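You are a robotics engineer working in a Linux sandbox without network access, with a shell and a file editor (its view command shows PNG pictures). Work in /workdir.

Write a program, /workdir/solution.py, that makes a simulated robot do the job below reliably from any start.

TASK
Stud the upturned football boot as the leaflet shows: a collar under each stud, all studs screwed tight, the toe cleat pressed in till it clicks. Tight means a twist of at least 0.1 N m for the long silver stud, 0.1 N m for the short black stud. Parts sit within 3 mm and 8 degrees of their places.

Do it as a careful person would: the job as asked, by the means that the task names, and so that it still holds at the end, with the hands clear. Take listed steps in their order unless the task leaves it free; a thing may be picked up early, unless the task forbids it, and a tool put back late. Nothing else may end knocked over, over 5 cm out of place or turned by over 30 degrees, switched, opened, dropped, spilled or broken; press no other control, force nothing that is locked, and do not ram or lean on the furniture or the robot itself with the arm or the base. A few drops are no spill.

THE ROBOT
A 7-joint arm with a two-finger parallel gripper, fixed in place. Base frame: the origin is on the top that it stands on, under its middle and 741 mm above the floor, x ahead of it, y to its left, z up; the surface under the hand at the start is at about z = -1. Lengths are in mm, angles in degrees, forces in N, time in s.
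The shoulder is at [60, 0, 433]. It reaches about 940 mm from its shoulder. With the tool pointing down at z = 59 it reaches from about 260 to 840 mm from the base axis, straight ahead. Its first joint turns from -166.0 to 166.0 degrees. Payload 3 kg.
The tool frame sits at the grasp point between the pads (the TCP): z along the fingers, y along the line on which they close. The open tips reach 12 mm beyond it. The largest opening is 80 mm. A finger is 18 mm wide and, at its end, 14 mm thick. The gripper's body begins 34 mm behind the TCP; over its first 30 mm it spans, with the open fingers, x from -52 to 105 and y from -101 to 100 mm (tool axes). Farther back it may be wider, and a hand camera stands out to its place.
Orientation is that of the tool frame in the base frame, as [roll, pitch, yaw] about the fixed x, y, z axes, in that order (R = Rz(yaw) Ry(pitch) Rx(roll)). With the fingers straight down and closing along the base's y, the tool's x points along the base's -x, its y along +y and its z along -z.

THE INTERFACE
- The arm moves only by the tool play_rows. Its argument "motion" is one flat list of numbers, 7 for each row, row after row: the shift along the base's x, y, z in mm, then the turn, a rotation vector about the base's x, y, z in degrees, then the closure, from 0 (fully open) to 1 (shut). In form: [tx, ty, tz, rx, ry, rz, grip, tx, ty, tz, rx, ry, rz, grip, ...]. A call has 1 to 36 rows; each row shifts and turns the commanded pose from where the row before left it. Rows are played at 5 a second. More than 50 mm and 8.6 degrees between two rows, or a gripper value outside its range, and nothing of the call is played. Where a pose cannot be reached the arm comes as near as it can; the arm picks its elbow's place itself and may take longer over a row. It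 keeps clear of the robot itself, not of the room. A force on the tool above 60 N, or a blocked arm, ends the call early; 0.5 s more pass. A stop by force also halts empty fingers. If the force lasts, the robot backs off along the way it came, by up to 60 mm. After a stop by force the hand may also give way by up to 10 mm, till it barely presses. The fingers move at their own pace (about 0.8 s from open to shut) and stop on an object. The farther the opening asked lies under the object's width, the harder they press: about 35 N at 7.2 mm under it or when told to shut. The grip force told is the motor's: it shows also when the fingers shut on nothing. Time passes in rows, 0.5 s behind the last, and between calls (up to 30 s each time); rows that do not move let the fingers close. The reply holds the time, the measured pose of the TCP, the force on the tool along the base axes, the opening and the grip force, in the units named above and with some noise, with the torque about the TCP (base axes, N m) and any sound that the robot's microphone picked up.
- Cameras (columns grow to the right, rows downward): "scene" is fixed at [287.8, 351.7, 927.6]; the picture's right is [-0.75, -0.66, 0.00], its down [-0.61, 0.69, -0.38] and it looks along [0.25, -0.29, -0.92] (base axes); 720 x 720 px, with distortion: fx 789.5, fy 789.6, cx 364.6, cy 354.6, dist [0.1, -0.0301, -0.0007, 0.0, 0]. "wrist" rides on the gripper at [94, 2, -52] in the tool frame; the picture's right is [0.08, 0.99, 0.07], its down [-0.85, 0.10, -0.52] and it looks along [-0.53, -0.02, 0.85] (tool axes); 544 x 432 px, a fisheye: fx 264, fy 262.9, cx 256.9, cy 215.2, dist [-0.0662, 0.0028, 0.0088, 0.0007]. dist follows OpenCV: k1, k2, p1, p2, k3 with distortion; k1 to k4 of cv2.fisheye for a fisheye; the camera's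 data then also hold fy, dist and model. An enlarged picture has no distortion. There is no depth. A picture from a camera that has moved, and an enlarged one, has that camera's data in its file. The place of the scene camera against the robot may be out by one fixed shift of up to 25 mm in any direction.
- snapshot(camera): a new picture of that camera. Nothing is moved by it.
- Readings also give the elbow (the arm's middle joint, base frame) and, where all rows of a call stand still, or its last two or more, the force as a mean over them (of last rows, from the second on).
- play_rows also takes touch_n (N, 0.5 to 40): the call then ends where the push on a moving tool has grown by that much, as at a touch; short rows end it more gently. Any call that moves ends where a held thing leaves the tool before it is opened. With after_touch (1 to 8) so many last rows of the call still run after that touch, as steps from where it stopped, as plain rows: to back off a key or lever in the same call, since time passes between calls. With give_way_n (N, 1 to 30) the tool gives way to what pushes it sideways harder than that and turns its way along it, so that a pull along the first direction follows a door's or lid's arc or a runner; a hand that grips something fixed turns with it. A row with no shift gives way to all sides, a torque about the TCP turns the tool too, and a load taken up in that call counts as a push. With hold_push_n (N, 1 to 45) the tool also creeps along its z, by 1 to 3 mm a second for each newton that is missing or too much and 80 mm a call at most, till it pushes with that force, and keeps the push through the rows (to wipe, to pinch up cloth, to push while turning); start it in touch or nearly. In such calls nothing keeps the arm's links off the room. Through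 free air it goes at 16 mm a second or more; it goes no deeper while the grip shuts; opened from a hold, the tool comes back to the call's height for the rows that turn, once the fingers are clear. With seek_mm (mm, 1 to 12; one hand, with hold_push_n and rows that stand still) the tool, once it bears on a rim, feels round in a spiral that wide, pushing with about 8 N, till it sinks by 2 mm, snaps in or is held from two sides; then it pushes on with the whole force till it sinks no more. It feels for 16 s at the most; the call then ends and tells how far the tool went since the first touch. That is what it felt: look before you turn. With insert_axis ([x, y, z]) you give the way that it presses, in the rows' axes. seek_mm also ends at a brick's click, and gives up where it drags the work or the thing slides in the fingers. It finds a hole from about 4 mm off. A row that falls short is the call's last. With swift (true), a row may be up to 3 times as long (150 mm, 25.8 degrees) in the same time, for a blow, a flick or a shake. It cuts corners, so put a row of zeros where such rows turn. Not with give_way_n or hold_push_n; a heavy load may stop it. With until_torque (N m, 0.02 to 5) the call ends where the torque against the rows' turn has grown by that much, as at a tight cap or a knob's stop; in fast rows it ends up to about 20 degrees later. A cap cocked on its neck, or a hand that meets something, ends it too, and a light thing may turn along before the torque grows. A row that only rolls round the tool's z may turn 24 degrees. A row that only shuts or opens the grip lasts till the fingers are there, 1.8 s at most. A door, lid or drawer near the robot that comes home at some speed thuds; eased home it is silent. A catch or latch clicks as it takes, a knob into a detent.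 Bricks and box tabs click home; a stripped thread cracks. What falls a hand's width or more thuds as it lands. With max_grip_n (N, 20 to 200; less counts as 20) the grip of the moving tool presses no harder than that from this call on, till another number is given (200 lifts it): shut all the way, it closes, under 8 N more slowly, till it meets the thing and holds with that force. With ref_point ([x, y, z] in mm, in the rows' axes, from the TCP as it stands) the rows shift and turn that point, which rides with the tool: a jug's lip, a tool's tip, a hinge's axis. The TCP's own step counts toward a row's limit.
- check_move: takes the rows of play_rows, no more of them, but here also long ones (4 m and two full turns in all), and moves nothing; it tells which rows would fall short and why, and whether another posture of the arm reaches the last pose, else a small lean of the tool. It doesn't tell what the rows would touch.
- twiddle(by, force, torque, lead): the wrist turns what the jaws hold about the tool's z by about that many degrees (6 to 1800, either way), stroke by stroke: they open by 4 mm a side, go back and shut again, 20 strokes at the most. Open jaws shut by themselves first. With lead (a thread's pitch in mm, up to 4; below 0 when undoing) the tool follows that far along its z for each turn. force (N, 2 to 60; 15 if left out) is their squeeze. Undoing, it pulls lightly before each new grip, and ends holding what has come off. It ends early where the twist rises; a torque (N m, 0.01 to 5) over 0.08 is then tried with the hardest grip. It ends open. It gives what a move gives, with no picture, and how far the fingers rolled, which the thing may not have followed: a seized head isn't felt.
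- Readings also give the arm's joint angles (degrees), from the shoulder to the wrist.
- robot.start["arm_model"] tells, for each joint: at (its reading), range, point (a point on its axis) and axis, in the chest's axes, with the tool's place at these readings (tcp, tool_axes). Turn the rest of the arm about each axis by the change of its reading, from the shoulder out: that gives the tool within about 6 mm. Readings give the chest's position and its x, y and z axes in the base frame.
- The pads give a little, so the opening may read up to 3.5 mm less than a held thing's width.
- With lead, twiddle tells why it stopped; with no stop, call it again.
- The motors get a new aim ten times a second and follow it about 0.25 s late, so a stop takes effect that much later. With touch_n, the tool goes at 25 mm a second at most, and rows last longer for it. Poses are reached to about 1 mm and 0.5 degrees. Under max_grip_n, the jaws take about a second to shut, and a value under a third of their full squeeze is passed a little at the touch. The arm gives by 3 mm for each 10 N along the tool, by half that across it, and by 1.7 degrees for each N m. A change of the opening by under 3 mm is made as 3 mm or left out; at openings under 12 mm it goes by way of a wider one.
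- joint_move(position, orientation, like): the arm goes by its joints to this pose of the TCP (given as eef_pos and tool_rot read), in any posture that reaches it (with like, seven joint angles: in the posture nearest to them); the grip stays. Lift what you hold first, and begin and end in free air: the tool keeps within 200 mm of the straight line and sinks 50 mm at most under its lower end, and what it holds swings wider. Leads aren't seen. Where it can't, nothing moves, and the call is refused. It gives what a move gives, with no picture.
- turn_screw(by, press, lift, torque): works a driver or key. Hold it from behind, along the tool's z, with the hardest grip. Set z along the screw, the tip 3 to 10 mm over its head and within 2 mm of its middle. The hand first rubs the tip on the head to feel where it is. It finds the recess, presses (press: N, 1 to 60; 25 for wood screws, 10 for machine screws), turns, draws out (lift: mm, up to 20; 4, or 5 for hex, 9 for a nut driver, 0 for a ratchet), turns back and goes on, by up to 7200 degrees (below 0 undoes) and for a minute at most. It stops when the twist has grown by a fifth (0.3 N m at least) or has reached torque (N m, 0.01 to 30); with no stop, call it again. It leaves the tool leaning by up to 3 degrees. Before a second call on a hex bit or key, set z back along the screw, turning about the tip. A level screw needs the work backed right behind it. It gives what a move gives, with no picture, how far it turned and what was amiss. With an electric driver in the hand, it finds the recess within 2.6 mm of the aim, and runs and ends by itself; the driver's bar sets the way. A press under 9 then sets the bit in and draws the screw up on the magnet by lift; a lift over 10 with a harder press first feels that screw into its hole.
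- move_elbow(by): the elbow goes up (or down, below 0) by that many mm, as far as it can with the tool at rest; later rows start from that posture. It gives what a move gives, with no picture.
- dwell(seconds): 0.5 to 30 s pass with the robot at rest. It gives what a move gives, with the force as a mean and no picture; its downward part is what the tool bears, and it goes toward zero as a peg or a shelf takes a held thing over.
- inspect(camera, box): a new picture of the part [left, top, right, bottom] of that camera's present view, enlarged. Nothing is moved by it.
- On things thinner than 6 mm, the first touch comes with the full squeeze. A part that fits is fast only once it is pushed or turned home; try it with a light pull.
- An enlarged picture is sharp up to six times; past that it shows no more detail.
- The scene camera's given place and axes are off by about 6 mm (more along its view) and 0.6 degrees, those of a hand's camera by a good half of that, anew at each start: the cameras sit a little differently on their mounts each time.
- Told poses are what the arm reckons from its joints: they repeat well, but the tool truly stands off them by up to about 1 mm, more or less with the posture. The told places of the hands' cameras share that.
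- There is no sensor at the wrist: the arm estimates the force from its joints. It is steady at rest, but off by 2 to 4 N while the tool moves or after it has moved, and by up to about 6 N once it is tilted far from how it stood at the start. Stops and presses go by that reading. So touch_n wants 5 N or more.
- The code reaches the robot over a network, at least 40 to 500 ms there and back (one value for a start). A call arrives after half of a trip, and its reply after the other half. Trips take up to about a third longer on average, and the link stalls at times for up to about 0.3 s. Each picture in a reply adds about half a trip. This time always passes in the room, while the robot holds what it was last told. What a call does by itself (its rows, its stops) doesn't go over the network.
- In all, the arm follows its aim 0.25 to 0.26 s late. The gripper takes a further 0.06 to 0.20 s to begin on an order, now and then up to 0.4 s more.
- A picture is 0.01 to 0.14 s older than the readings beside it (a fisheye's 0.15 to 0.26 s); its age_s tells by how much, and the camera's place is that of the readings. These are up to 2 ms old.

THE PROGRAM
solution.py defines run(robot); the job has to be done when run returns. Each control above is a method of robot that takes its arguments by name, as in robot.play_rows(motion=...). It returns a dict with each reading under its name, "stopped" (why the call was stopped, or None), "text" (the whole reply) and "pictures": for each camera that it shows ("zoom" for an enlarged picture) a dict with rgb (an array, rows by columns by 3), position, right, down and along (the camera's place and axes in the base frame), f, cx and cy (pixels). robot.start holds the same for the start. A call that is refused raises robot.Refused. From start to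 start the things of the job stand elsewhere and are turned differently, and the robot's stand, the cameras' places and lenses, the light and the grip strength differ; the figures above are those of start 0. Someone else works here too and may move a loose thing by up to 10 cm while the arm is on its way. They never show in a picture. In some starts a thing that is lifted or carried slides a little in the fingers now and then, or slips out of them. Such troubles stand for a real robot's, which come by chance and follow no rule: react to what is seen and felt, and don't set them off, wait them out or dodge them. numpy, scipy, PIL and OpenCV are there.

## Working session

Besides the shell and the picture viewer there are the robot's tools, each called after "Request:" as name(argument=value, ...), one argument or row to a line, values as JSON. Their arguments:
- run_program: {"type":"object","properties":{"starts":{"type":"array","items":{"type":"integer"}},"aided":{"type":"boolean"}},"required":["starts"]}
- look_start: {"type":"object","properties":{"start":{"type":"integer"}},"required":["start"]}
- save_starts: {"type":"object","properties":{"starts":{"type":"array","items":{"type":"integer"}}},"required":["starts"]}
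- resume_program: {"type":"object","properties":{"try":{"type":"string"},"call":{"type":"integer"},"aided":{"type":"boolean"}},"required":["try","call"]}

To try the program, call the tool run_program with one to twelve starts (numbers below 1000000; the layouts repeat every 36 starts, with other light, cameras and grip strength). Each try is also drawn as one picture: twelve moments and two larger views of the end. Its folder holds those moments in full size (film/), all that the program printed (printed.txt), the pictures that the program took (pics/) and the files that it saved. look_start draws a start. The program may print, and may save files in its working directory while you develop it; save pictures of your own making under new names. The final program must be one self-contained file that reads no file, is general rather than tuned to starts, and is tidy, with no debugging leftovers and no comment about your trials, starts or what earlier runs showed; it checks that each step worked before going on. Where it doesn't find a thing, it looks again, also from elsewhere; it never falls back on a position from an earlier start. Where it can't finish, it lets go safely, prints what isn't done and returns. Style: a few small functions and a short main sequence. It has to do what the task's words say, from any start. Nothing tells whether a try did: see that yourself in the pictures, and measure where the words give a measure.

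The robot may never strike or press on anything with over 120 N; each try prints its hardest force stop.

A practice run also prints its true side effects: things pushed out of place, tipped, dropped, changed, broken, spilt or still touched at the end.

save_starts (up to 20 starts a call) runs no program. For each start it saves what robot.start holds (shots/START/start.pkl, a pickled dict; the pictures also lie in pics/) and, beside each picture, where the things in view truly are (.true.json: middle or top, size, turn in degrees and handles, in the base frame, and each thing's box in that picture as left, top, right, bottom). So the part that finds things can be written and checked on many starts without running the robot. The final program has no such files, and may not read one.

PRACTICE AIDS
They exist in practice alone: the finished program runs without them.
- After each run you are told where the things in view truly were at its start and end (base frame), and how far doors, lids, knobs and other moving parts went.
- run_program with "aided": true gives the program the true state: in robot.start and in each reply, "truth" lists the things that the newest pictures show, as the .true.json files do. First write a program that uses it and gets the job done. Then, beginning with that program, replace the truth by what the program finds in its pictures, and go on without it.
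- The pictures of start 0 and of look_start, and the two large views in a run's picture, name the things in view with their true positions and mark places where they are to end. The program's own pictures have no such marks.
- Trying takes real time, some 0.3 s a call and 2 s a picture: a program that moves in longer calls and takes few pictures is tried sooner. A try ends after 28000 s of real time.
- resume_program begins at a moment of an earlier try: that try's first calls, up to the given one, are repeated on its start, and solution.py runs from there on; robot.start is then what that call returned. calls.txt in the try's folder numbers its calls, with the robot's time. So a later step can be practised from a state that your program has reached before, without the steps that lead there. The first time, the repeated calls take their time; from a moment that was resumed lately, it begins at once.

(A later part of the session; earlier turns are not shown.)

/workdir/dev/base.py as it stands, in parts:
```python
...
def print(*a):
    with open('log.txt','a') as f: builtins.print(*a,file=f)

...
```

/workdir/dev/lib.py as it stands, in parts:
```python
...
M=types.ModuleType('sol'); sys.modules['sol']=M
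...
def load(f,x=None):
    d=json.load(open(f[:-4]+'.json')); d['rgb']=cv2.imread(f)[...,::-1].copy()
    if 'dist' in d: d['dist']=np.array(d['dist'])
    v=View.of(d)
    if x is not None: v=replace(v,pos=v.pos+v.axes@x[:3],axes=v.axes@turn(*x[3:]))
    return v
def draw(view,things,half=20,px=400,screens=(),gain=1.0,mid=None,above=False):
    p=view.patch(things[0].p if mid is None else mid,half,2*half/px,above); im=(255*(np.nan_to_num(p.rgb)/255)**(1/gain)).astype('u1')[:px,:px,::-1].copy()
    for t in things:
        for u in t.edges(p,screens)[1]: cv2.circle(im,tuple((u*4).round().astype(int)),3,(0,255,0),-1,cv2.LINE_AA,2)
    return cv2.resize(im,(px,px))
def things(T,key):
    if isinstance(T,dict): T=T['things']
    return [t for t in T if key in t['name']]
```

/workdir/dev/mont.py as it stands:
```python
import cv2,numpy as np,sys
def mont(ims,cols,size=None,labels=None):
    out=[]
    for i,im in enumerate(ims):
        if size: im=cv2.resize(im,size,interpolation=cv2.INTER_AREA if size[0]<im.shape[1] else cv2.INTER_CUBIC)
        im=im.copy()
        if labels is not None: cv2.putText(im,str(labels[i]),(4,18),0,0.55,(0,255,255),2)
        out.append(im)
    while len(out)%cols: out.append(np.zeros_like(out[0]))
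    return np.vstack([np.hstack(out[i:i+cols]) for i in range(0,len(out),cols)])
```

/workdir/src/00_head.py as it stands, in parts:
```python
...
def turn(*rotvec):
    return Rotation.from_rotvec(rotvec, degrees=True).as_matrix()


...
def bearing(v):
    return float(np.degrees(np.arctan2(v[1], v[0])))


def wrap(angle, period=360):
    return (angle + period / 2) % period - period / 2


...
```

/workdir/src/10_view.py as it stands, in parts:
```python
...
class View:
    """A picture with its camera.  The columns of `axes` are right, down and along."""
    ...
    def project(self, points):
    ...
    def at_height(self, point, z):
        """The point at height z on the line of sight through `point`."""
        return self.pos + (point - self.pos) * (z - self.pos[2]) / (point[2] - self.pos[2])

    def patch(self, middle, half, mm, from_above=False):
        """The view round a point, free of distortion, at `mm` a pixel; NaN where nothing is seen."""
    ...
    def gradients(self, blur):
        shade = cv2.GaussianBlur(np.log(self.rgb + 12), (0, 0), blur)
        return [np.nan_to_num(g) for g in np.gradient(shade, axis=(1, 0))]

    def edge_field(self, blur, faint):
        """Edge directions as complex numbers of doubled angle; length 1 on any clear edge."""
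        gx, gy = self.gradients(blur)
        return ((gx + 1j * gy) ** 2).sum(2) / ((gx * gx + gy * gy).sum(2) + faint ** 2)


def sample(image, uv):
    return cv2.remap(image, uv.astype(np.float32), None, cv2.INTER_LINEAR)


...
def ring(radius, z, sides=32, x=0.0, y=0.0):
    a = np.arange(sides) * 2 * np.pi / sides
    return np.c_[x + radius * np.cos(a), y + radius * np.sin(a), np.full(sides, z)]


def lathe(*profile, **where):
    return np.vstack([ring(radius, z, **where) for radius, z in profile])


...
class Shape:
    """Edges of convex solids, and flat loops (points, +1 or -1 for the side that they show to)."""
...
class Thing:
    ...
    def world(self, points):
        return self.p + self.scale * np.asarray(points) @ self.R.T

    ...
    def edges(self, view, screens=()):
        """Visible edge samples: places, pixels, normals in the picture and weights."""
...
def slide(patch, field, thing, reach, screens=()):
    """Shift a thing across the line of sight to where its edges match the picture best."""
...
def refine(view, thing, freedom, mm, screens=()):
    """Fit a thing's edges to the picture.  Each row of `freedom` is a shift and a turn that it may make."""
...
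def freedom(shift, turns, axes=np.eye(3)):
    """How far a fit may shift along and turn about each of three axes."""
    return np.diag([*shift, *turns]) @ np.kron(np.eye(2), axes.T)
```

```bash
cd /workdir && cat dev/lib.py dev/dims.py dev/base.py dev/mz.py dev/ba0.py
```

```text
import sys,glob,json,pickle,os
sys.path.insert(0,'/workdir/dev')
from mont import mont
import types
M=types.ModuleType('sol'); sys.modules['sol']=M
exec(compile(''.join(open(f).read() for f in sorted(glob.glob('/workdir/src/*.py'))),'sol','exec'),M.__dict__)
globals().update({k:v for k,v in M.__dict__.items() if not k.startswith('__')})
np.set_printoptions(precision=2,suppress=True,linewidth=170)
def load(f,x=None):
    d=json.load(open(f[:-4]+'.json')); d['rgb']=cv2.imread(f)[...,::-1].copy()
    if 'dist' in d: d['dist']=np.array(d['dist'])
    v=View.of(d)
    if x is not None: v=replace(v,pos=v.pos+v.axes@x[:3],axes=v.axes@turn(*x[3:]))
    return v
def draw(view,things,half=20,px=400,screens=(),gain=1.0,mid=None,above=False):
    p=view.patch(things[0].p if mid is None else mid,half,2*half/px,above); im=(255*(np.nan_to_num(p.rgb)/255)**(1/gain)).astype('u1')[:px,:px,::-1].copy()
    for t in things:
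        for u in t.edges(p,screens)[1]: cv2.circle(im,tuple((u*4).round().astype(int)),3,(0,255,0),-1,cv2.LINE_AA,2)
    return cv2.resize(im,(px,px))
def things(T,key):
    if isinstance(T,dict): T=T['things']
    return [t for t in T if key in t['name']]
from lib import *
x=np.array([-0.96,0.54,-3.14,-0.21,-0.14,0.68]); s=.937
def box(a,b,z0,z1,r):
    return np.vstack([ring(rr,z,12,x=i*(a-r),y=j*(b-r)) for i in(-1,1) for j in(-1,1) for rr,z in((r*.3,z0),(r*.85,z0+r*.4),(r,z0+r),(r,z1-r),(r*.85,z1-r*.4),(r*.3,z1))])
M.SHAPES=dict(
 collar=Shape([lathe((11.2,0),(11.2,3.8),(8.5,8))],[(ring(5,8),1),(ring(5,0),-1)]),
 silver=Shape([lathe((8.55,0),(8.55,8),sides=6),lathe((7,8),(6,13),(4,17)),lathe((2.5,-6),(2.5,0),sides=16)]),
 black=Shape([lathe((8.55,0),(8.55,8),sides=6),lathe((7,8),(6,11),(4,13)),lathe((2.5,-6),(2.5,0),sides=16)]),
 cleat=Shape([box(13,6,0,12,2),lathe((1,-8),(2,-6),(2,0),sides=16,x=7),lathe((1,-8),(2,-6),(2,0),sides=16,x=-7)]),
 insert=Shape([lathe((4.4,0),(4.4,6))],[(ring(3,6),1)]))
R7='../runs/007_start0/pics/';R3='../runs/003_start0/pics/';R8='../runs/008_start0/pics/'
ims=[]
for f,k,p,yaw in [(R7+'008','collar',[691,240,10.5],0),(R3+'034','collar',[691,240,10.5],0),(R7+'014','collar',[692,238,157],0),(R7+'040','silver',[356,-55,23],-57),(R7+'046','silver',[355,-55,167],-57),(R3+'019','silver',[356,-55,23],-57),(R3+'019','black',[386,-24,23],-116),(R3+'019','black',[417,-53,23],-133),(R8+'089','cleat',[583,299,166],137),(R3+'027','cleat',[583,299,23],137),(R3+'012','insert',[436,70.5,115.5],0),(R3+'012','insert',[473.6,33.8,115.5],0)]:
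    v=load(f+'_zoom.png',x); t=Thing(k,np.array(p,float),turn(0,0,yaw),s)
    pa=v.patch(t.p,32,.4); t=slide(pa,pa.edge_field(1,.04),t,5); s0=t.score
    t=refine(v,t,freedom([2,2,.3],[0,0,5]),.15)
    print(k,t.p-p,round(s0,2),round(t.score,2)); ims.append(draw(v,[t],16,450,gain=1.6,mid=t.world([0,0,5])))
cv2.imwrite('../view/a.png',mont(ims,4))
import numpy as np, cv2, pickle, time
from scipy.spatial.transform import Rotation as Rot

import builtins
def print(*a):
    with open('log.txt','a') as f: builtins.print(*a,file=f)

def down(yaw):
    """tool down; tool x points along heading yaw (camera side)"""
    c,s=np.cos(np.radians(yaw)),np.sin(np.radians(yaw))
    return np.array([[c,s,0],[s,-c,0],[0,0,-1.]])

class Arm:
    def __init__(s,robot):
        s.r=robot; s.last=robot.start; s.sync(); s.g=float(np.clip(1-s.last['opening']/80,0,1)); s.n=0
        if s.last['finger_force']>5: s.g=1.0
    def sync(s):
        s.p=np.array(s.last['eef_pos'],float); s.R=Rot.from_euler('xyz',s.last['tool_rot'],degrees=True).as_matrix()
    def show(s,tag=''):
        L=s.last
        extra=[l.split('; the commanded')[0] for l in L['text'].split('\n') if not l.startswith(('joints allow','time','eef','tool_rot','wrist_','opening','finger_f','joint an','elbow','chest'))]
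        print(tag,'t',L['time'],L['eef_pos'],L['tool_rot'],'F',L['wrist_force'],'T',L['wrist_torque'],'o',L['opening'],L['finger_force'],'q7',L['joint angles'][6],'|',bool(L['stopped']),extra)
    def call(s,name,tag='',**k):
        s.last=getattr(s.r,name)(**k); s.show(tag or name); return s.last
    def go(s,p=None,R=None,op=None,step=40,tag='go',**k):
        p=s.p if p is None else np.array(p,float); R=s.R if R is None else R
        if op is not None: s.g=1-op/80
        rv=Rot.from_matrix(R@s.R.T).as_rotvec(degrees=True); d=p-s.p
        n=int(max(1,np.ceil(np.linalg.norm(d)/step),np.ceil(np.linalg.norm(rv)/8)))
        row=[*(d/n),*(rv/n),s.g]
        while n>0:
            m=min(n,36); n-=m
            s.call('play_rows',tag,motion=[float(x) for x in row*m],**k)
            if s.last['stopped']: s.sync(); return s.last
        s.p,s.R=p,R
        return s.last
    def still(s,n=2,op=None,tag='still',**k):
        if op is not None: s.g=1-op/80
        return s.call('play_rows',tag,motion=[0,0,0,0,0,0,float(s.g)]*n,**k)
    def snap(s,cam='wrist'):
        L=s.r.snapshot(camera=cam); s.truth=L.get('truth'); return L['pictures'][cam]
    def zoom(s,cam,pic,P,half):
        u=proj(pic,P); H,W=pic['rgb'].shape[:2]
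        h=half*pic['f']/np.linalg.norm(np.array(P)-pic['position'])
        b=[max(0,int(u[0]-h)),max(0,int(u[1]-h)),min(W,int(u[0]+h)),min(H,int(u[1]+h))]
        L=s.r.inspect(camera=cam,box=b); z=L['pictures']['zoom']
        print('zoom',b,{k:(v.shape if k=='rgb' else v) for k,v in z.items() if k in('rgb','f','cx','cy')})
        return z

def proj(c,P):
    d=np.array(P,float)-c['position']; x,y,z=d@c['right'],d@c['down'],d@c['along']
    m=c.get('model')
    if m=='fisheye':
        r=np.hypot(x,y); t=np.arctan2(r,z); k=c['dist']; td=t*(1+k[0]*t**2+k[1]*t**4+k[2]*t**6+k[3]*t**8)
        a,b=x*td/r,y*td/r
    else:
        a,b=x/z,y/z
        if m=='radial':
            k=c['dist']; r2=a*a+b*b; g=1+k[0]*r2+k[1]*r2*r2+k[4]*r2**3
            a,b=a*g+2*k[2]*a*b+k[3]*(r2+2*a*a),b*g+k[2]*(r2+2*b*b)+2*k[3]*a*b
    return np.stack([c['cx']+c['f']*a,c['cy']+c.get('fy',c['f'])*b],-1)
def things(T,key):
    if isinstance(T,dict): T=T['things']
    return [t for t in T if key in t['name']]

def fine(A,p,n=2):
    p=np.array(p,float); A.go(p)
    for i in range(n):
        e=p-A.last['eef_pos']
        if np.abs(e).max()<0.15: break
        A.go(A.p+e,tag='fine')
def hand(A,half=22,dz=8):
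    st=A.r.start; w=st['pictures'].get('wrist') if st.get('pictures') else None
    w=A.snap(); R=Rot.from_euler('xyz',A.last['tool_rot'],degrees=True).as_matrix()
    z=A.zoom('wrist',w,np.array(A.last['eef_pos'])+R[:,2]*dz,half)
    if A.truth: print([(t['name'],t['centre'],t['yaw'],t.get('tilt'),t.get('foot_top_z')) for t in things(A.truth,'') if np.linalg.norm(np.array(t['centre'])-A.last['eef_pos'])<45 and 'boot' not in t['name']])
import sys,glob,os
sys.path.insert(0,'/workdir/dev')
from mont import *
# usage: mz.py out cols size files...
out,cols,size=sys.argv[1],int(sys.argv[2]),int(sys.argv[3])
fs=sys.argv[4:]
ims=[]
for f in fs:
    im=cv2.imread(f); k=size/max(im.shape[:2]); im=cv2.resize(im,None,fx=k,fy=k,interpolation=cv2.INTER_AREA if k<1 else cv2.INTER_CUBIC)
    c=np.zeros((size,size,3),np.uint8); c[:im.shape[0],:im.shape[1]]=im[:size,:size]; ims.append(c)
cv2.imwrite('/workdir/view/'+out+'.png',mont(ims,cols,None,[os.path.basename(f)[:-4] for f in fs]))
import sys; sys.path.insert(0,'dev')
import numpy as np,cv2,pickle
from base import proj,things,Rot
from scipy.optimize import least_squares
np.set_printoptions(precision=2,suppress=True,linewidth=160)
def ray(c,u):
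    d=c['right']*(u[0]-c['cx'])/c['f']+c['down']*(u[1]-c['cy'])/c['f']+c['along']; return d
def plane(c,u,z):
    d=ray(c,u); return c['position']+d*(z-c['position'][2])/d[2]
def spot(c,P,brass):
    u=proj(c,P); k=c['f']/((P-c['position'])@c['along']); h=int(k*(13 if brass else 7))
    x,y=int(u[0]),int(u[1]); H,W=c['rgb'].shape[:2]
    if not(h/2<x<W-h/2 and h/2<y<H-h/2): return None
    x0,y0=max(0,x-h),max(0,y-h)
    im=c['rgb'][y0:y+h,x0:x+h].astype(float); bg=np.median(im.reshape(-1,3),0); q=im/bg
    if brass: m=(q[...,2]/(q[...,0]+.02)<0.68)
    else: 
        g=q.mean(2); m=g<(1+g.min())/2
    n,lab,st,ce=cv2.connectedComponentsWithStats(m.astype('u1'))
    ok=[i for i in range(1,n) if st[i,4]>4*k*k]
    if not ok: return None
    i=min(ok,key=lambda i:np.linalg.norm(ce[i]+[x0,y0]-u))
    if brass:
        M=cv2.moments(cv2.convexHull(np.argwhere(lab==i)[:,::-1].astype(np.int32))); return np.array([M['m10']/M['m00']+x0,M['m01']/M['m00']+y0])
    return ce[i]+[x0,y0]
for run in sys.argv[1:]:
    D,T=pickle.load(open(run+'/views.pkl','rb'))
    b=things(T,'boot')[0]; s=b['size'][0]/270; zt=b['foot_top_z'][1]
    Rb=Rot.from_euler('z',b['yaw'],degrees=True).as_matrix()
    pat=np.array([[-95,-19,-3],[-95,19,-3],[22,-24,-3],[22,24,-3],[70,-24,-3],[70,24,-3],[108,-6,-6.5],[108,6,-6.5]])
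    P0=(pat*s)@Rb.T+[*b['centre'][:2],zt]
    x=np.r_[np.zeros(6),P0.ravel()]
    def cor(c,x):
        A=np.c_[c['right'],c['down'],c['along']]; B=A@Rot.from_rotvec(x[3:6],degrees=True).as_matrix()
        return dict(c,position=c['position']+A@x[:3],right=B[:,0],down=B[:,1],along=B[:,2])
    for it in range(3):
        P=x[6:].reshape(-1,3)
        obs=[(v,j,u) for v,d in enumerate(D) for j in range(8) if (u:=spot(cor(d[3],x),P[j],j<6)) is not None]
        def res(x):
            P=x[6:].reshape(-1,3); C=[cor(d[3],x) for d in D]
            return np.concatenate([(proj(C[v],P[j])-u)*((P[j]-C[v]['position'])@C[v]['along'])/C[v]['f'] for v,j,u in obs])
        r=least_squares(res,x,loss='soft_l1',f_scale=0.3); x=r.x
    P=x[6:].reshape(-1,3)
    print(run,s,zt,x[:6],len(obs),'rms',np.sqrt(np.mean(r.fun**2)),np.median(abs(r.fun)))
    print('sd',0.2*np.sqrt(np.diag(np.linalg.inv(r.jac.T@r.jac)))[:9])
    a=P[2:6].mean(0)-P[:2].mean(0); yaw=np.degrees(np.arctan2(a[1],a[0])); Rb=Rot.from_euler('z',yaw,degrees=True).as_matrix()
    print(yaw); print(np.c_[P,(P-[*b['centre'][:2],zt])@Rb/s])
    e=r.fun.reshape(-1,2)
    for v in range(len(D)):
        k=[i for i,o in enumerate(obs) if o[0]==v]; print(v,len(k),np.median(e[k],0),e[k].std(0))
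```

View /workdir/start0/pics/000_scene.png

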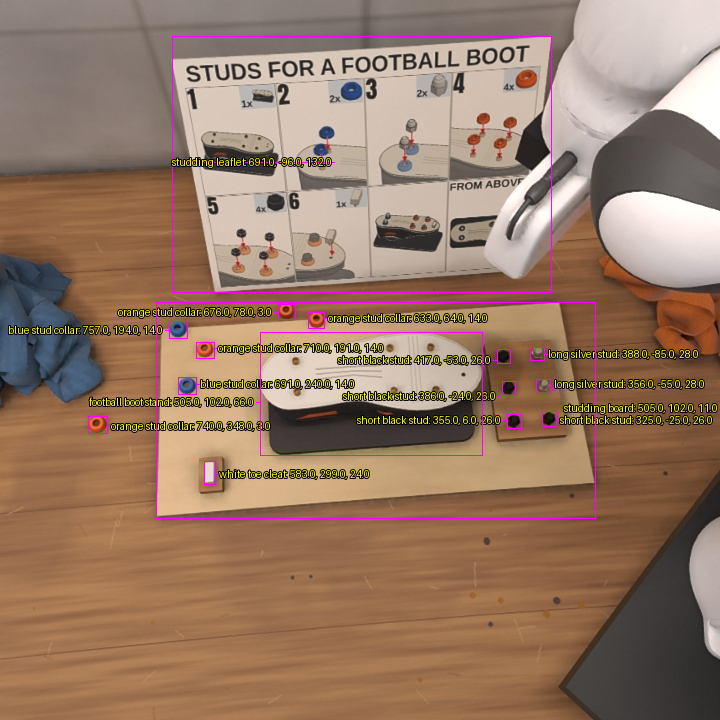

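View /workdir/start0/pics/000_wrist.png

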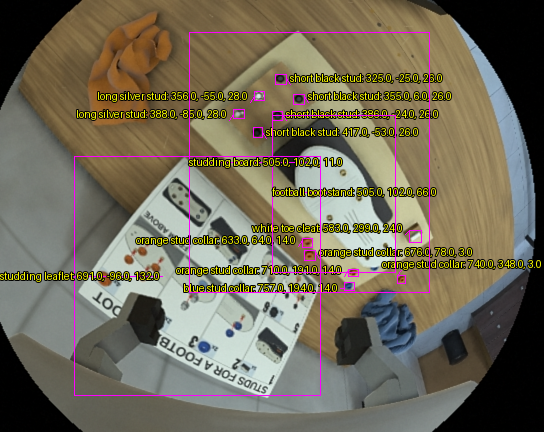

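```bash
cd /workdir/dev && cat > dims.py <<'EOF'
from lib import *
x=np.array([-0.96,0.54,-3.14,-0.21,-0.14,0.68]); s=.937
def box(a,b,z0,z1,r):
    return np.vstack([ring(rr,z,12,x=i*(a-r),y=j*(b-r)) for i in(-1,1) for j in(-1,1) for rr,z in((r*.3,z0),(r*.85,z0+r*.4),(r,z0+r),(r,z1-r),(r*.85,z1-r*.4),(r*.3,z1))])
M.SHAPES=dict(
 collar=Shape([lathe((11.2,0),(11.2,3.8),(8.5,8))],[(ring(5,8),1),(ring(5,0),-1)]),
 silver=Shape([lathe((8.55,0),(8.55,8),sides=6),lathe((7,8),(5.8,13),(3.5,16)),lathe((2.5,-7),(2.5,0),sides=16)]),
 black=Shape([lathe((8.55,0),(8.55,8),sides=6),lathe((7,8),(6,10.5),(3.5,12)),lathe((2.5,-7),(2.5,0),sides=16)]),
 cleat=Shape([box(12,5.5,0,11,1.5),lathe((1,-8),(2,-6),(2,0),sides=16,x=7),lathe((1,-8),(2,-6),(2,0),sides=16,x=-7)]),
 insert=Shape([lathe((4.4,0),(4.4,6))],[(ring(3,6),1)]))
R7='../runs/007_start0/pics/';R3='../runs/003_start0/pics/';R8='../runs/008_start0/pics/'
ims=[]
for f,k,p,yaw in [(R7+'040','silver',[356,-55,23],-27),(R7+'046','silver',[355,-55,167],-27),(R3+'019','silver',[356,-55,23],-27),(R3+'019','black',[386,-24,23],-86),(R3+'019','black',[417,-53,23],-103),(R8+'089','cleat',[583,299,166],137),(R3+'027','cleat',[583,299,23],137),(R3+'012','insert',[473.6,33.8,115.5],0)]:
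    v=load(f+'_zoom.png',x); t=Thing(k,np.array(p,float),turn(0,0,yaw),s)
    pa=v.patch(t.p,32,.4); t=slide(pa,pa.edge_field(1,.04),t,5); s0=t.score
    t=refine(v,t,freedom([2,2,.3],[0,0,5]),.15)
    print(k,t.p-p,round(s0,2),round(t.score,2)); ims.append(draw(v,[t],16,450,gain=1.6,mid=t.world([0,0,5])))
cv2.imwrite('../view/a.png',mont(ims,4))
EOF
python3 dims.py
```

```text
silver [ 1.29 -0.4   1.57] 0.62 0.71
silver [1.03 0.15 1.95] 0.38 0.51
silver [ 1.48 -0.63  1.39] 0.62 0.74
black [ 1.86 -0.69  1.07] 0.83 0.85
black [ 1.32 -1.78  1.44] 0.77 0.78
cleat [1.33 0.3  1.32] 0.63 0.54
cleat [1.31 1.05 0.63] 0.9 0.74
insert [ 0.96 -0.75  0.92] 0.8 0.74
```

View /workdir/view/a.png

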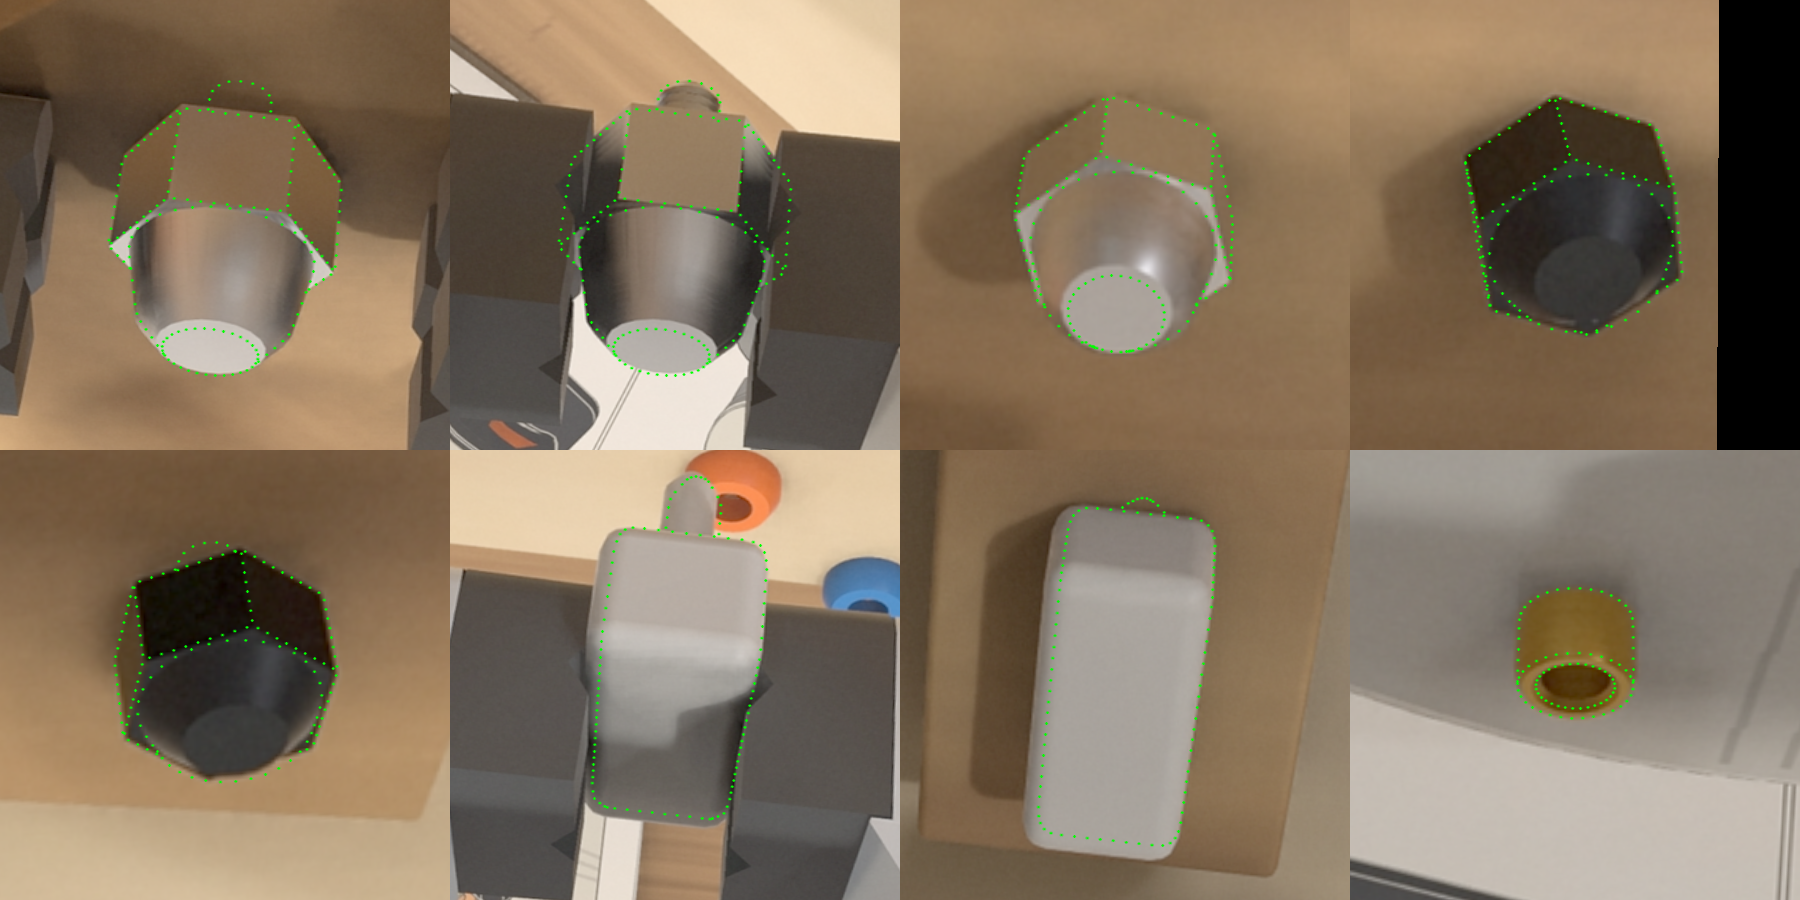

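```bash
cd /workdir/dev && nproc && cat > dims2.py <<'EOF'
from lib import *
x=np.array([-0.96,0.54,-3.14,-0.21,-0.14,0.68]); s=.937
def box(a,b,z0,z1,r):
    return np.vstack([ring(rr,z,12,x=i*(a-r),y=j*(b-r)) for i in(-1,1) for j in(-1,1) for rr,z in((r*.3,z0),(r*.85,z0+r*.4),(r,z0+r),(r,z1-r),(r*.85,z1-r*.4),(r*.3,z1))])
R7='../runs/007_start0/pics/';R3='../runs/003_start0/pics/';R8='../runs/008_start0/pics/'
mk=dict(
 silver=lambda d:Shape([lathe((d[0],0),(d[0],d[1]),sides=6),lathe((d[2],d[1]),(d[3],13),(d[4],d[5]))]),
 black=lambda d:Shape([lathe((d[0],0),(d[0],d[1]),sides=6),lathe((d[2],d[1]),(d[3],10.5),(d[4],d[5]))],[(ring(d[4],d[5]),1)]),
 cleat=lambda d:Shape([box(d[0],d[1],0,d[2],d[3])]),
 collar=lambda d:Shape([lathe((d[0],0),(d[0],d[1]),(d[2],d[3]))],[(ring(d[4],d[3]),1)]),
 insert=lambda d:Shape([lathe((d[0],0),(d[0],d[1]))],[(ring(d[2],d[1]),1)]))
d0=dict(silver=[8.55,8,7.2,5.7,3.9,16],black=[8.55,8,7.2,6,3.9,12],cleat=[12.5,6.1,11,2],collar=[11.2,3.8,8.5,8,5],insert=[4.4,6,3])
cases=[(R7+'008','collar',[691,240,10.5],0),(R3+'034','collar',[691,240,10.5],0),(R7+'040','silver',[356,-55,23],-27),(R3+'019','silver',[356,-55,23],-27),(R3+'019','black',[386,-24,23],-86),(R3+'019','black',[417,-53,23],-103),(R3+'027','cleat',[583,299,23],137),(R8+'089','cleat',[583,299,166],137),(R3+'012','insert',[473.6,33.8,115.5],0),(R3+'012','insert',[436,70.5,115.5],0)]
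def one(kind):
    M.SHAPES={kind:mk[kind](d0[kind])}
    C=[]
    for f,k,p,yaw in cases:
        if k!=kind: continue
        v=load(f+'_zoom.png',x); t=Thing(k,np.array(p,float),turn(0,0,yaw),s)
        pa=v.patch(t.p,32,.4); t=slide(pa,pa.edge_field(1,.04),t,5); t=replace(t,p=v.at_height(t.p,p[2]))
        t=refine(v,t,freedom([2,2,.01],[0,0,5]),.15); pa=v.patch(t.p,24,.1); C.append((t,pa,pa.gradients(1.5)))
    n=len(d0[kind])
    def poses(z): return [replace(t,p=t.p+[*z[n+3*i:n+3*i+2],0],R=turn(0,0,z[n+3*i+2]*5)@t.R) for i,(t,_,_) in enumerate(C)]
    def f(z):
        M.SHAPES={kind:mk[kind](z[:n])}; tot=0
        for t,(_,pa,(gx,gy)) in zip(poses(z),C):
            _,uv,nm,w=t.edges(pa); g=np.linalg.norm(sample(gx,uv[None])[0]*nm[:,:1]+sample(gy,uv[None])[0]*nm[:,1:],axis=1)
            tot+=(np.sqrt(g)*w).sum()/w.sum()
        return -tot
    z=np.r_[d0[kind],np.zeros(3*len(C))]; best=f(z)
    for st in (.2,.2,.1,.1,.05,.05,.05):
        for i in range(len(z)):
            for sg in (1,-1):
                while True:
                    y=z.copy(); y[i]+=sg*st; v=f(y)
                    if v<best: best,z=v,y
                    else: break
    f(z); print(kind,z[:n],z[n:])
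    return [draw(pa,[t],16,400,gain=1.6,mid=t.world([0,0,5])) for t,(_,pa,_) in zip(poses(z),C)]
from multiprocessing import Pool
ims=sum(Pool(5).map(one,list(mk)),[])
cv2.imwrite('../view/a.png',mont(ims,5))
EOF
time python3 dims2.py
```

```text
2
insert [4.5 5.6 2.6] [ 0.05 -0.05 -1.4   0.1  -0.15  0.15]
cleat [12.65  6.1  12.05  2.05] [ 0.1  -0.1   0.   -0.65  0.5   0.  ]
black [ 8.5   8.35  7.7   5.45  4.   11.85] [-0.15  0.05 -0.05  0.   -0.05 -0.05]
collar [11.3   3.75  8.9   8.1   5.1 ] [-0.05 -0.1   0.4   0.   -0.05  0.1 ]
silver [ 8.6   8.45  7.    6.3   4.1  16.15] [-0.65 -0.05  0.   -0.05  0.1   0.05]
real	0m3.152s
user	0m5.678s
sys	0m0.349s
```

View /workdir/view/a.png

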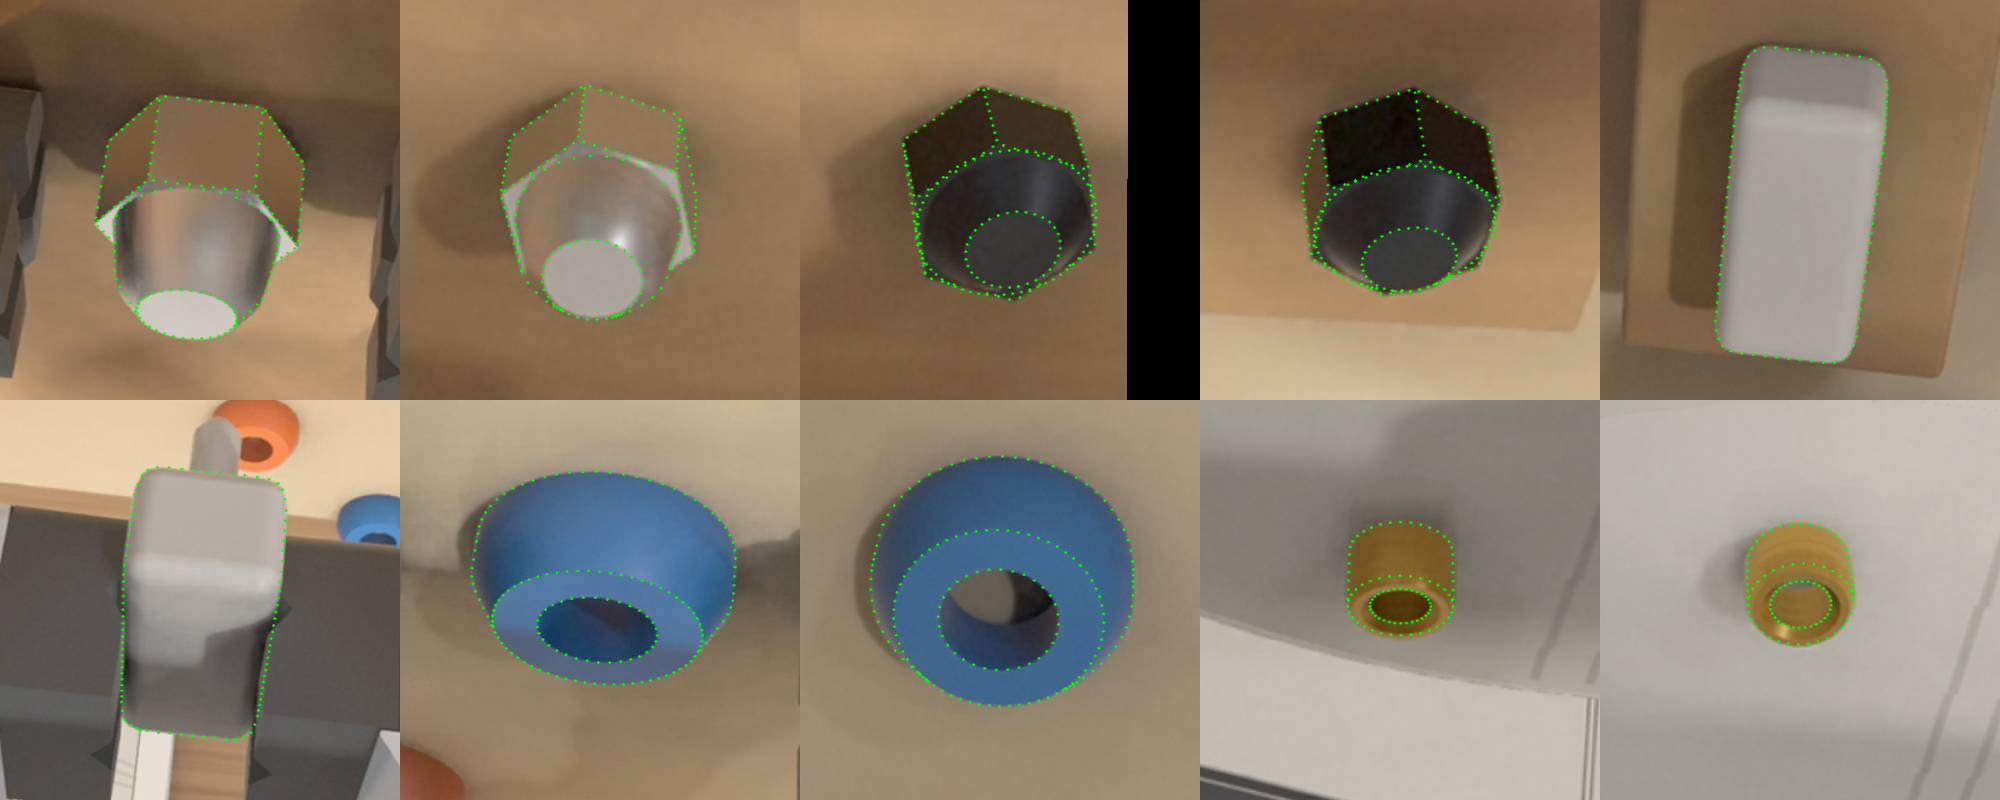

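```bash
cd /workdir && python3 dev/ba0.py runs/006_start0 runs/006_start6 | grep -v '^[0-9] ' ; ls runs/003_start0/pics | head -80 | tr '\n' ' '; python3 -c "
import json;print(json.dumps(json.load(open('/workdir/shots/0/pics/000_scene.true.json')))[:2500])"
```

```text
runs/006_start0 0.937037037037037 121.0 [-0.96  0.54 -3.14 -0.21 -0.14  0.68] 72 rms 0.16956808035832643 0.09220720682239777
sd [0.21 0.23 0.67 0.05 0.05 0.17 0.28 0.28 0.25]
-134.59154289820896
[[551.62 175.41 118.63 -90.72 -19.57  -2.53]
 [578.52 149.12 118.52 -90.89  20.57  -2.64]
 [470.67 102.23 118.33  25.55 -26.26  -2.85]
 [508.31  65.55 118.34  25.22  29.83  -2.84]
 [436.02  70.51 118.24  75.62 -28.83  -2.94]
 [473.64  33.79 118.15  75.33  27.26  -3.04]
 [433.99  25.32 115.94 111.48   3.49  -5.4 ]
 [433.99  25.32 115.94 111.48   3.49  -5.4 ]]
runs/006_start6 1.0592592592592593 135.0 [-2.32 -0.7  -0.9  -0.06  0.26 -0.36] 72 rms 0.22973333785445454 0.08647362373472606
sd [0.21 0.23 0.58 0.05 0.05 0.14 0.29 0.25 0.23]
4.340530271226048
[[416.11 260.94 131.5  -89.51 -20.72  -3.31]
 [412.7  303.   131.28 -89.72  19.12  -3.51]
 [538.74 263.12 131.53  26.08 -27.43  -3.27]
 [534.   322.06 131.32  25.83  28.4   -3.48]
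 [591.63 264.41 131.54  75.96 -29.99  -3.27]
 [586.87 323.35 131.4   75.69  25.83  -3.4 ]
 [627.95 286.51 129.07 111.73 -11.79  -5.6 ]
 [626.76 301.24 129.03 111.65   2.16  -5.63]]
000_scene.json 000_scene.png 000_wrist.json 000_wrist.png 001_zoom.json 001_zoom.png 003_zoom.json 003_zoom.png 007_wrist.json 007_wrist.png 008_zoom.json 008_zoom.png 011_wrist.json 011_wrist.png 012_zoom.json 012_zoom.png 018_wrist.json 018_wrist.png 019_zoom.json 019_zoom.png 026_wrist.json 026_wrist.png 027_zoom.json 027_zoom.png 033_wrist.json 033_wrist.png 034_zoom.json 034_zoom.png {"time_s": 0.0, "things": [{"name": "blue stud collar", "centre": [757.0, 194.0, 14.0], "size": [21.0, 21.0, 7.0], "yaw": 177.0, "tilt": 0, "foot_top_z": [10.0, 18.0], "box": [169, 321, 187, 338]}, {"name": "blue stud collar", "centre": [691.0, 240.0, 14.0], "size": [21.0, 21.0, 7.0], "yaw": 78.0, "tilt": 0, "foot_top_z": [10.0, 18.0], "box": [178, 377, 196, 394]}, {"name": "orange stud collar", "centre": [676.0, 78.0, 3.0], "size": [21.0, 21.0, 7.0], "yaw": 18.0, "tilt": 0, "foot_top_z": [-1.0, 7.0], "box": [278, 304, 295, 319]}, {"name": "orange stud collar", "centre": [710.0, 191.0, 14.0], "size": [21.0, 21.0, 7.0], "yaw": -79.0, "tilt": 0, "foot_top_z": [10.0, 18.0], "box": [196, 342, 214, 358]}, {"name": "orange stud collar", "centre": [740.0, 348.0, 3.0], "size": [21.0, 21.0, 7.0], "yaw": -144.0, "tilt": 0, "foot_top_z": [-1.0, 7.0], "box": [88, 416, 107, 433]}, {"name": "orange stud collar", "centre": [633.0, 64.0, 14.0], "size": [21.0, 21.0, 7.0], "yaw": -32.0, "tilt": 0, "foot_top_z": [10.0, 18.0], "box": [308, 312, 324, 328]}, {"name": "long silver stud", "centre": [356.0, -55.0, 28.0], "size": [16.0, 14.0, 22.0], "yaw": -57.0, "tilt": 0, "foot_top_z": [17.0, 38.0], "box": [536, 379, 550, 393]}, {"name":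 "long silver stud", "centre": [388.0, -85.0, 28.0], "size": [16.0, 14.0, 22.0], "yaw": -166.0, "tilt": 0, "foot_top_z": [17.0, 38.0], "box": [530, 347, 544, 360]}, {"name": "short black stud", "centre": [386.0, -24.0, 26.0], "size": [16.0, 14.0, 18.0], "yaw": -116.0, "tilt": 0, "foot_top_z": [17.0, 35.0], "box": [502, 381, 515, 395]}, {"name": "short black stud", "centre": [417.0, -53.0, 26.0], "size": [16.0, 14.0, 18.0], "yaw": -133.0, "tilt": 0, "foot_top_z": [17.0, 35.0], "box": [497, 349, 510, 363]}, {"name": "short black stud", "centre": [325.0, -25.0, 26.0], "size": [16.0, 14.0, 18.0], "yaw": 106.0, "tilt": 0, "foot_top_z": [17.0, 35.0], "box": [542, 411, 556, 426]}, {"name": "short black stud", "centre": [355.0, 6.0, 26.0], "size": [16.0, 14.0, 18.0], "yaw": 47.0, "tilt": 0, "foot_top_z": [17.0, 35.0], "box": [507, 414, 521, 428]}, {"name": "white toe cleat", "centre": [583.0, 299.0, 24.0], "size": [11.0, 24.0, 19.0], "yaw": 47.0, "tilt": 0, "foot_top_z": [15.0, 34.0], "box": [204, 461, 215, 484]}, {"name": "football boot stand", "centre": [505.0, 102.0, 66.0], "size": [253.0, 122.0, 111.0], "yaw": -133.0, "tilt": 0, "foot_top_z": [10.0, 121.0], "box": [260, 332, 482, 455]}, {"name": "studding board", "centre": [505.0, 102.0, 11.0], "size"
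```

```bash
cd /workdir/dev && cat > sole.py <<'EOF'
from lib import *
ims=[]
for run,x,s,heel,yaw in [('0',[-0.96,0.54,-3.14,-0.21,-0.14,0.68],.937,[565.07,162.27,115.6],-134.9),('6',[-2.32,-0.7,-0.9,-0.06,0.26,-0.36],1.059,[414.4,281.97,128.4],4.04)]:
    D,T=pickle.load(open(f'../runs/006_start{run}/views.pkl','rb')); x=np.array(x)
    R=turn(0,0,yaw); p=np.array(heel)+R@[90*s,0,0]
    for i in (0,):
        v=View.of(D[i][3]); v=replace(v,pos=v.pos+v.axes@x[:3],axes=v.axes@turn(*x[3:]))
        print((v.pos-p)@R)
        X,Y=np.meshgrid(np.arange(-150,150,1/6),np.arange(70,-70,-1/6))
        uv=v.project(p+s*np.stack([X,Y,0*X],-1)@R.T)
        im=sample(v.rgb,uv)[...,::-1].copy()
        for gx in range(-150,150,10): cv2.line(im,((gx+150)*6,0),((gx+150)*6,839),(0,200,0) if gx%50 else (0,0,255),1)
        for gy in range(-70,70,10): cv2.line(im,(0,(70-gy)*6),(1799,(70-gy)*6),(0,200,0) if gy%50 else (0,0,255),1)
        ims.append(im)
cv2.imwrite('../view/a.png',np.vstack(ims))
EOF
python3 sole.py
```

```text
[115.57 -78.77 219.03]
[-104.79  -54.18  220.61]
```

View /workdir/view/a.png

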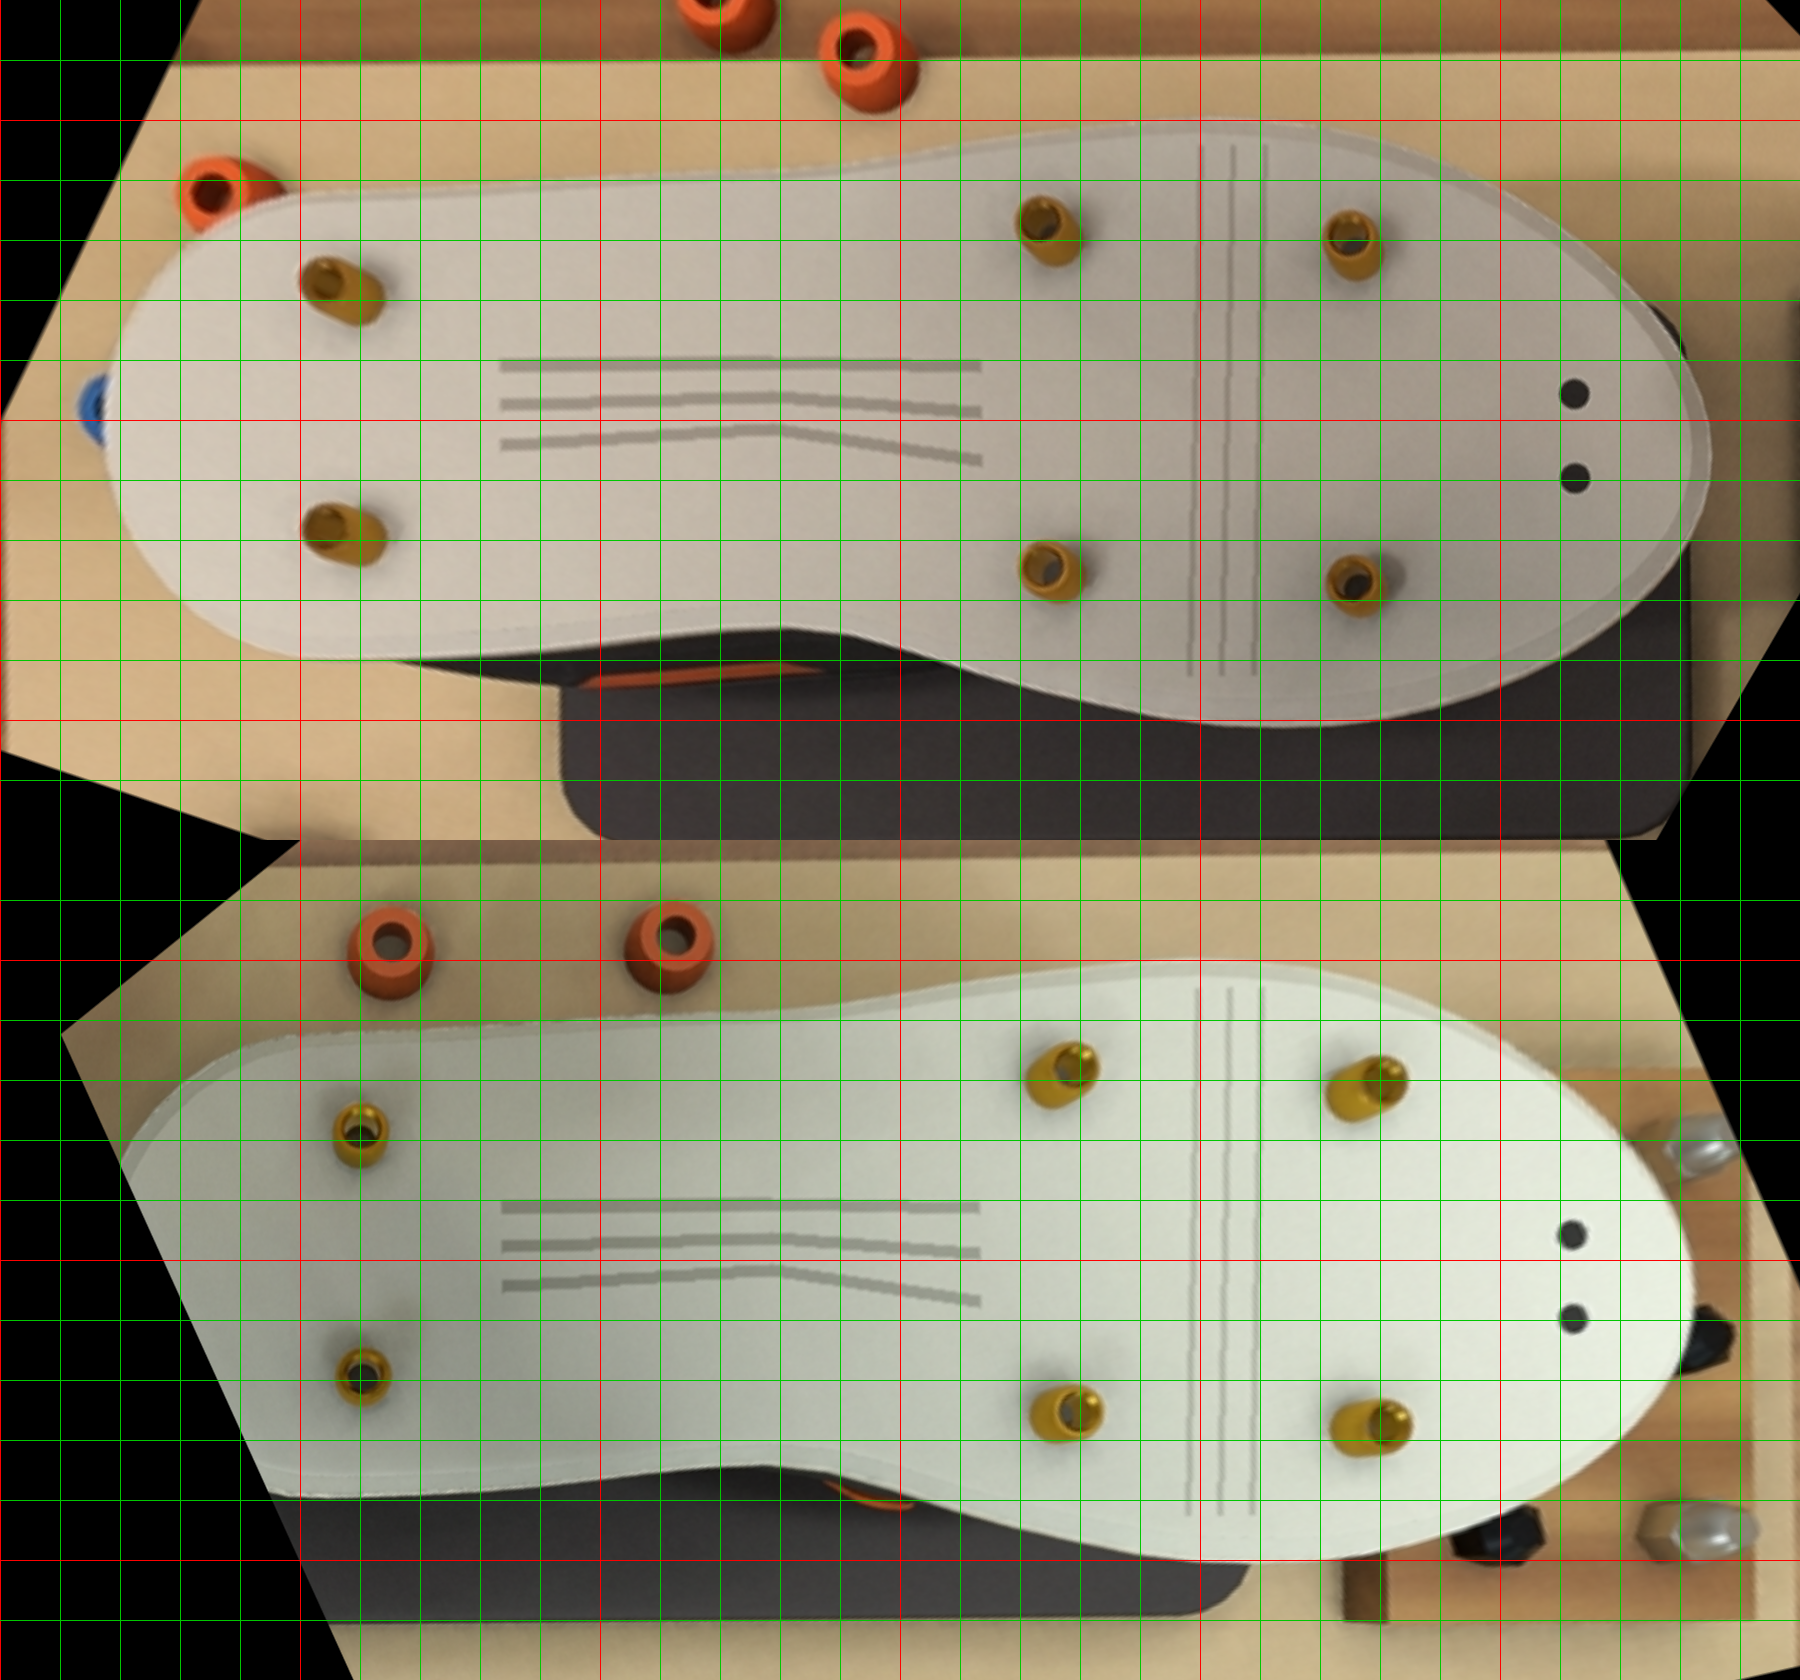

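```bash
cd /workdir/dev && cat > truth.py <<'EOF'
from lib import *
def truth(st):
    T={}
    for c in('scene','wrist'):
        for t in json.load(open(f'/workdir/shots/{st}/pics/000_{c}.true.json'))['things']: T[(t['name'],tuple(t['centre']))]=t
    return list(T.values())
def frame(T):
    b=things(T,'boot')[0]; bd=things(T,'board')[0]; s=b['size'][0]/270
    yaw=b['yaw']+wrap(bd['yaw']-b['yaw'],90)
    l=things(T,'leaflet')
    R=turn(0,0,yaw); p=np.array([*b['centre'][:2],b['foot_top_z'][0]+112*s])
    if l and ((np.array(l[0]['centre'])-p)@R)[1]<0: R=turn(0,0,yaw+180)
    return Thing('boot',p,R,s)
ALL=list(range(36))+[36,39,43,53,58,69]
if __name__=='__main__':
  for st in ALL[:36]:
    T=truth(st); B=frame(T); yaw=bearing(B.R[:,0]); L=lambda t:((np.array(t['centre'])-B.p)@B.R)[:2].round().astype(int).tolist()
    o=[st,round(B.scale,2),'sh',L(dict(centre=[60,0,0]))]
    for k in('board','leaflet'):
        for t in things(T,k): o+=[k[0],L(t),round(wrap(t['yaw']-yaw,90))]+([np.round(np.array(t['size'])/B.scale).astype(int).tolist()] if k=='board' else [t['size']] if st<3 else [])
    for t in T:
        if not any(k in t['name'] for k in('stud','cleat','boot')) and np.abs(L(t)).max()<620: o+=[t['name'][:8],L(t),[int(x) for x in t['size']]]
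    r=[np.hypot(t['centre'][0]-60,t['centre'][1]) for t in T if t['name'].endswith(('stud','collar','cleat'))]
    print(*o,'r',int(min(r)),int(max(r)))
  S=pickle.load(open('/workdir/shots/0/start.pkl','rb')); print(S['arm_model']); print(S.keys())
EOF
python3 truth.py | tr -d ',' 
```

```text
0 0.94 sh [378 -256] b [0 0] 0 [560 260 26] l [18 271] 0 [420.0 193.0 265.0] r 266 763Traceback (most recent call last):
  File "/workdir/dev/truth.py", line 17, in <module>
    T=truth(st); B=frame(T); yaw=bearing(B.R[:,0]); L=lambda t:((np.array(t['centre'])-B.p)@B.R)[:2].round().astype(int).tolist()
                   ~~~~~^^^
  File "/workdir/dev/truth.py", line 8, in frame
    b=things(T,'boot')[0]; bd=things(T,'board')[0]; s=b['size'][0]/270
      ~~~~~~~~~~~~~~~~^^^
IndexError: list index out of range
```

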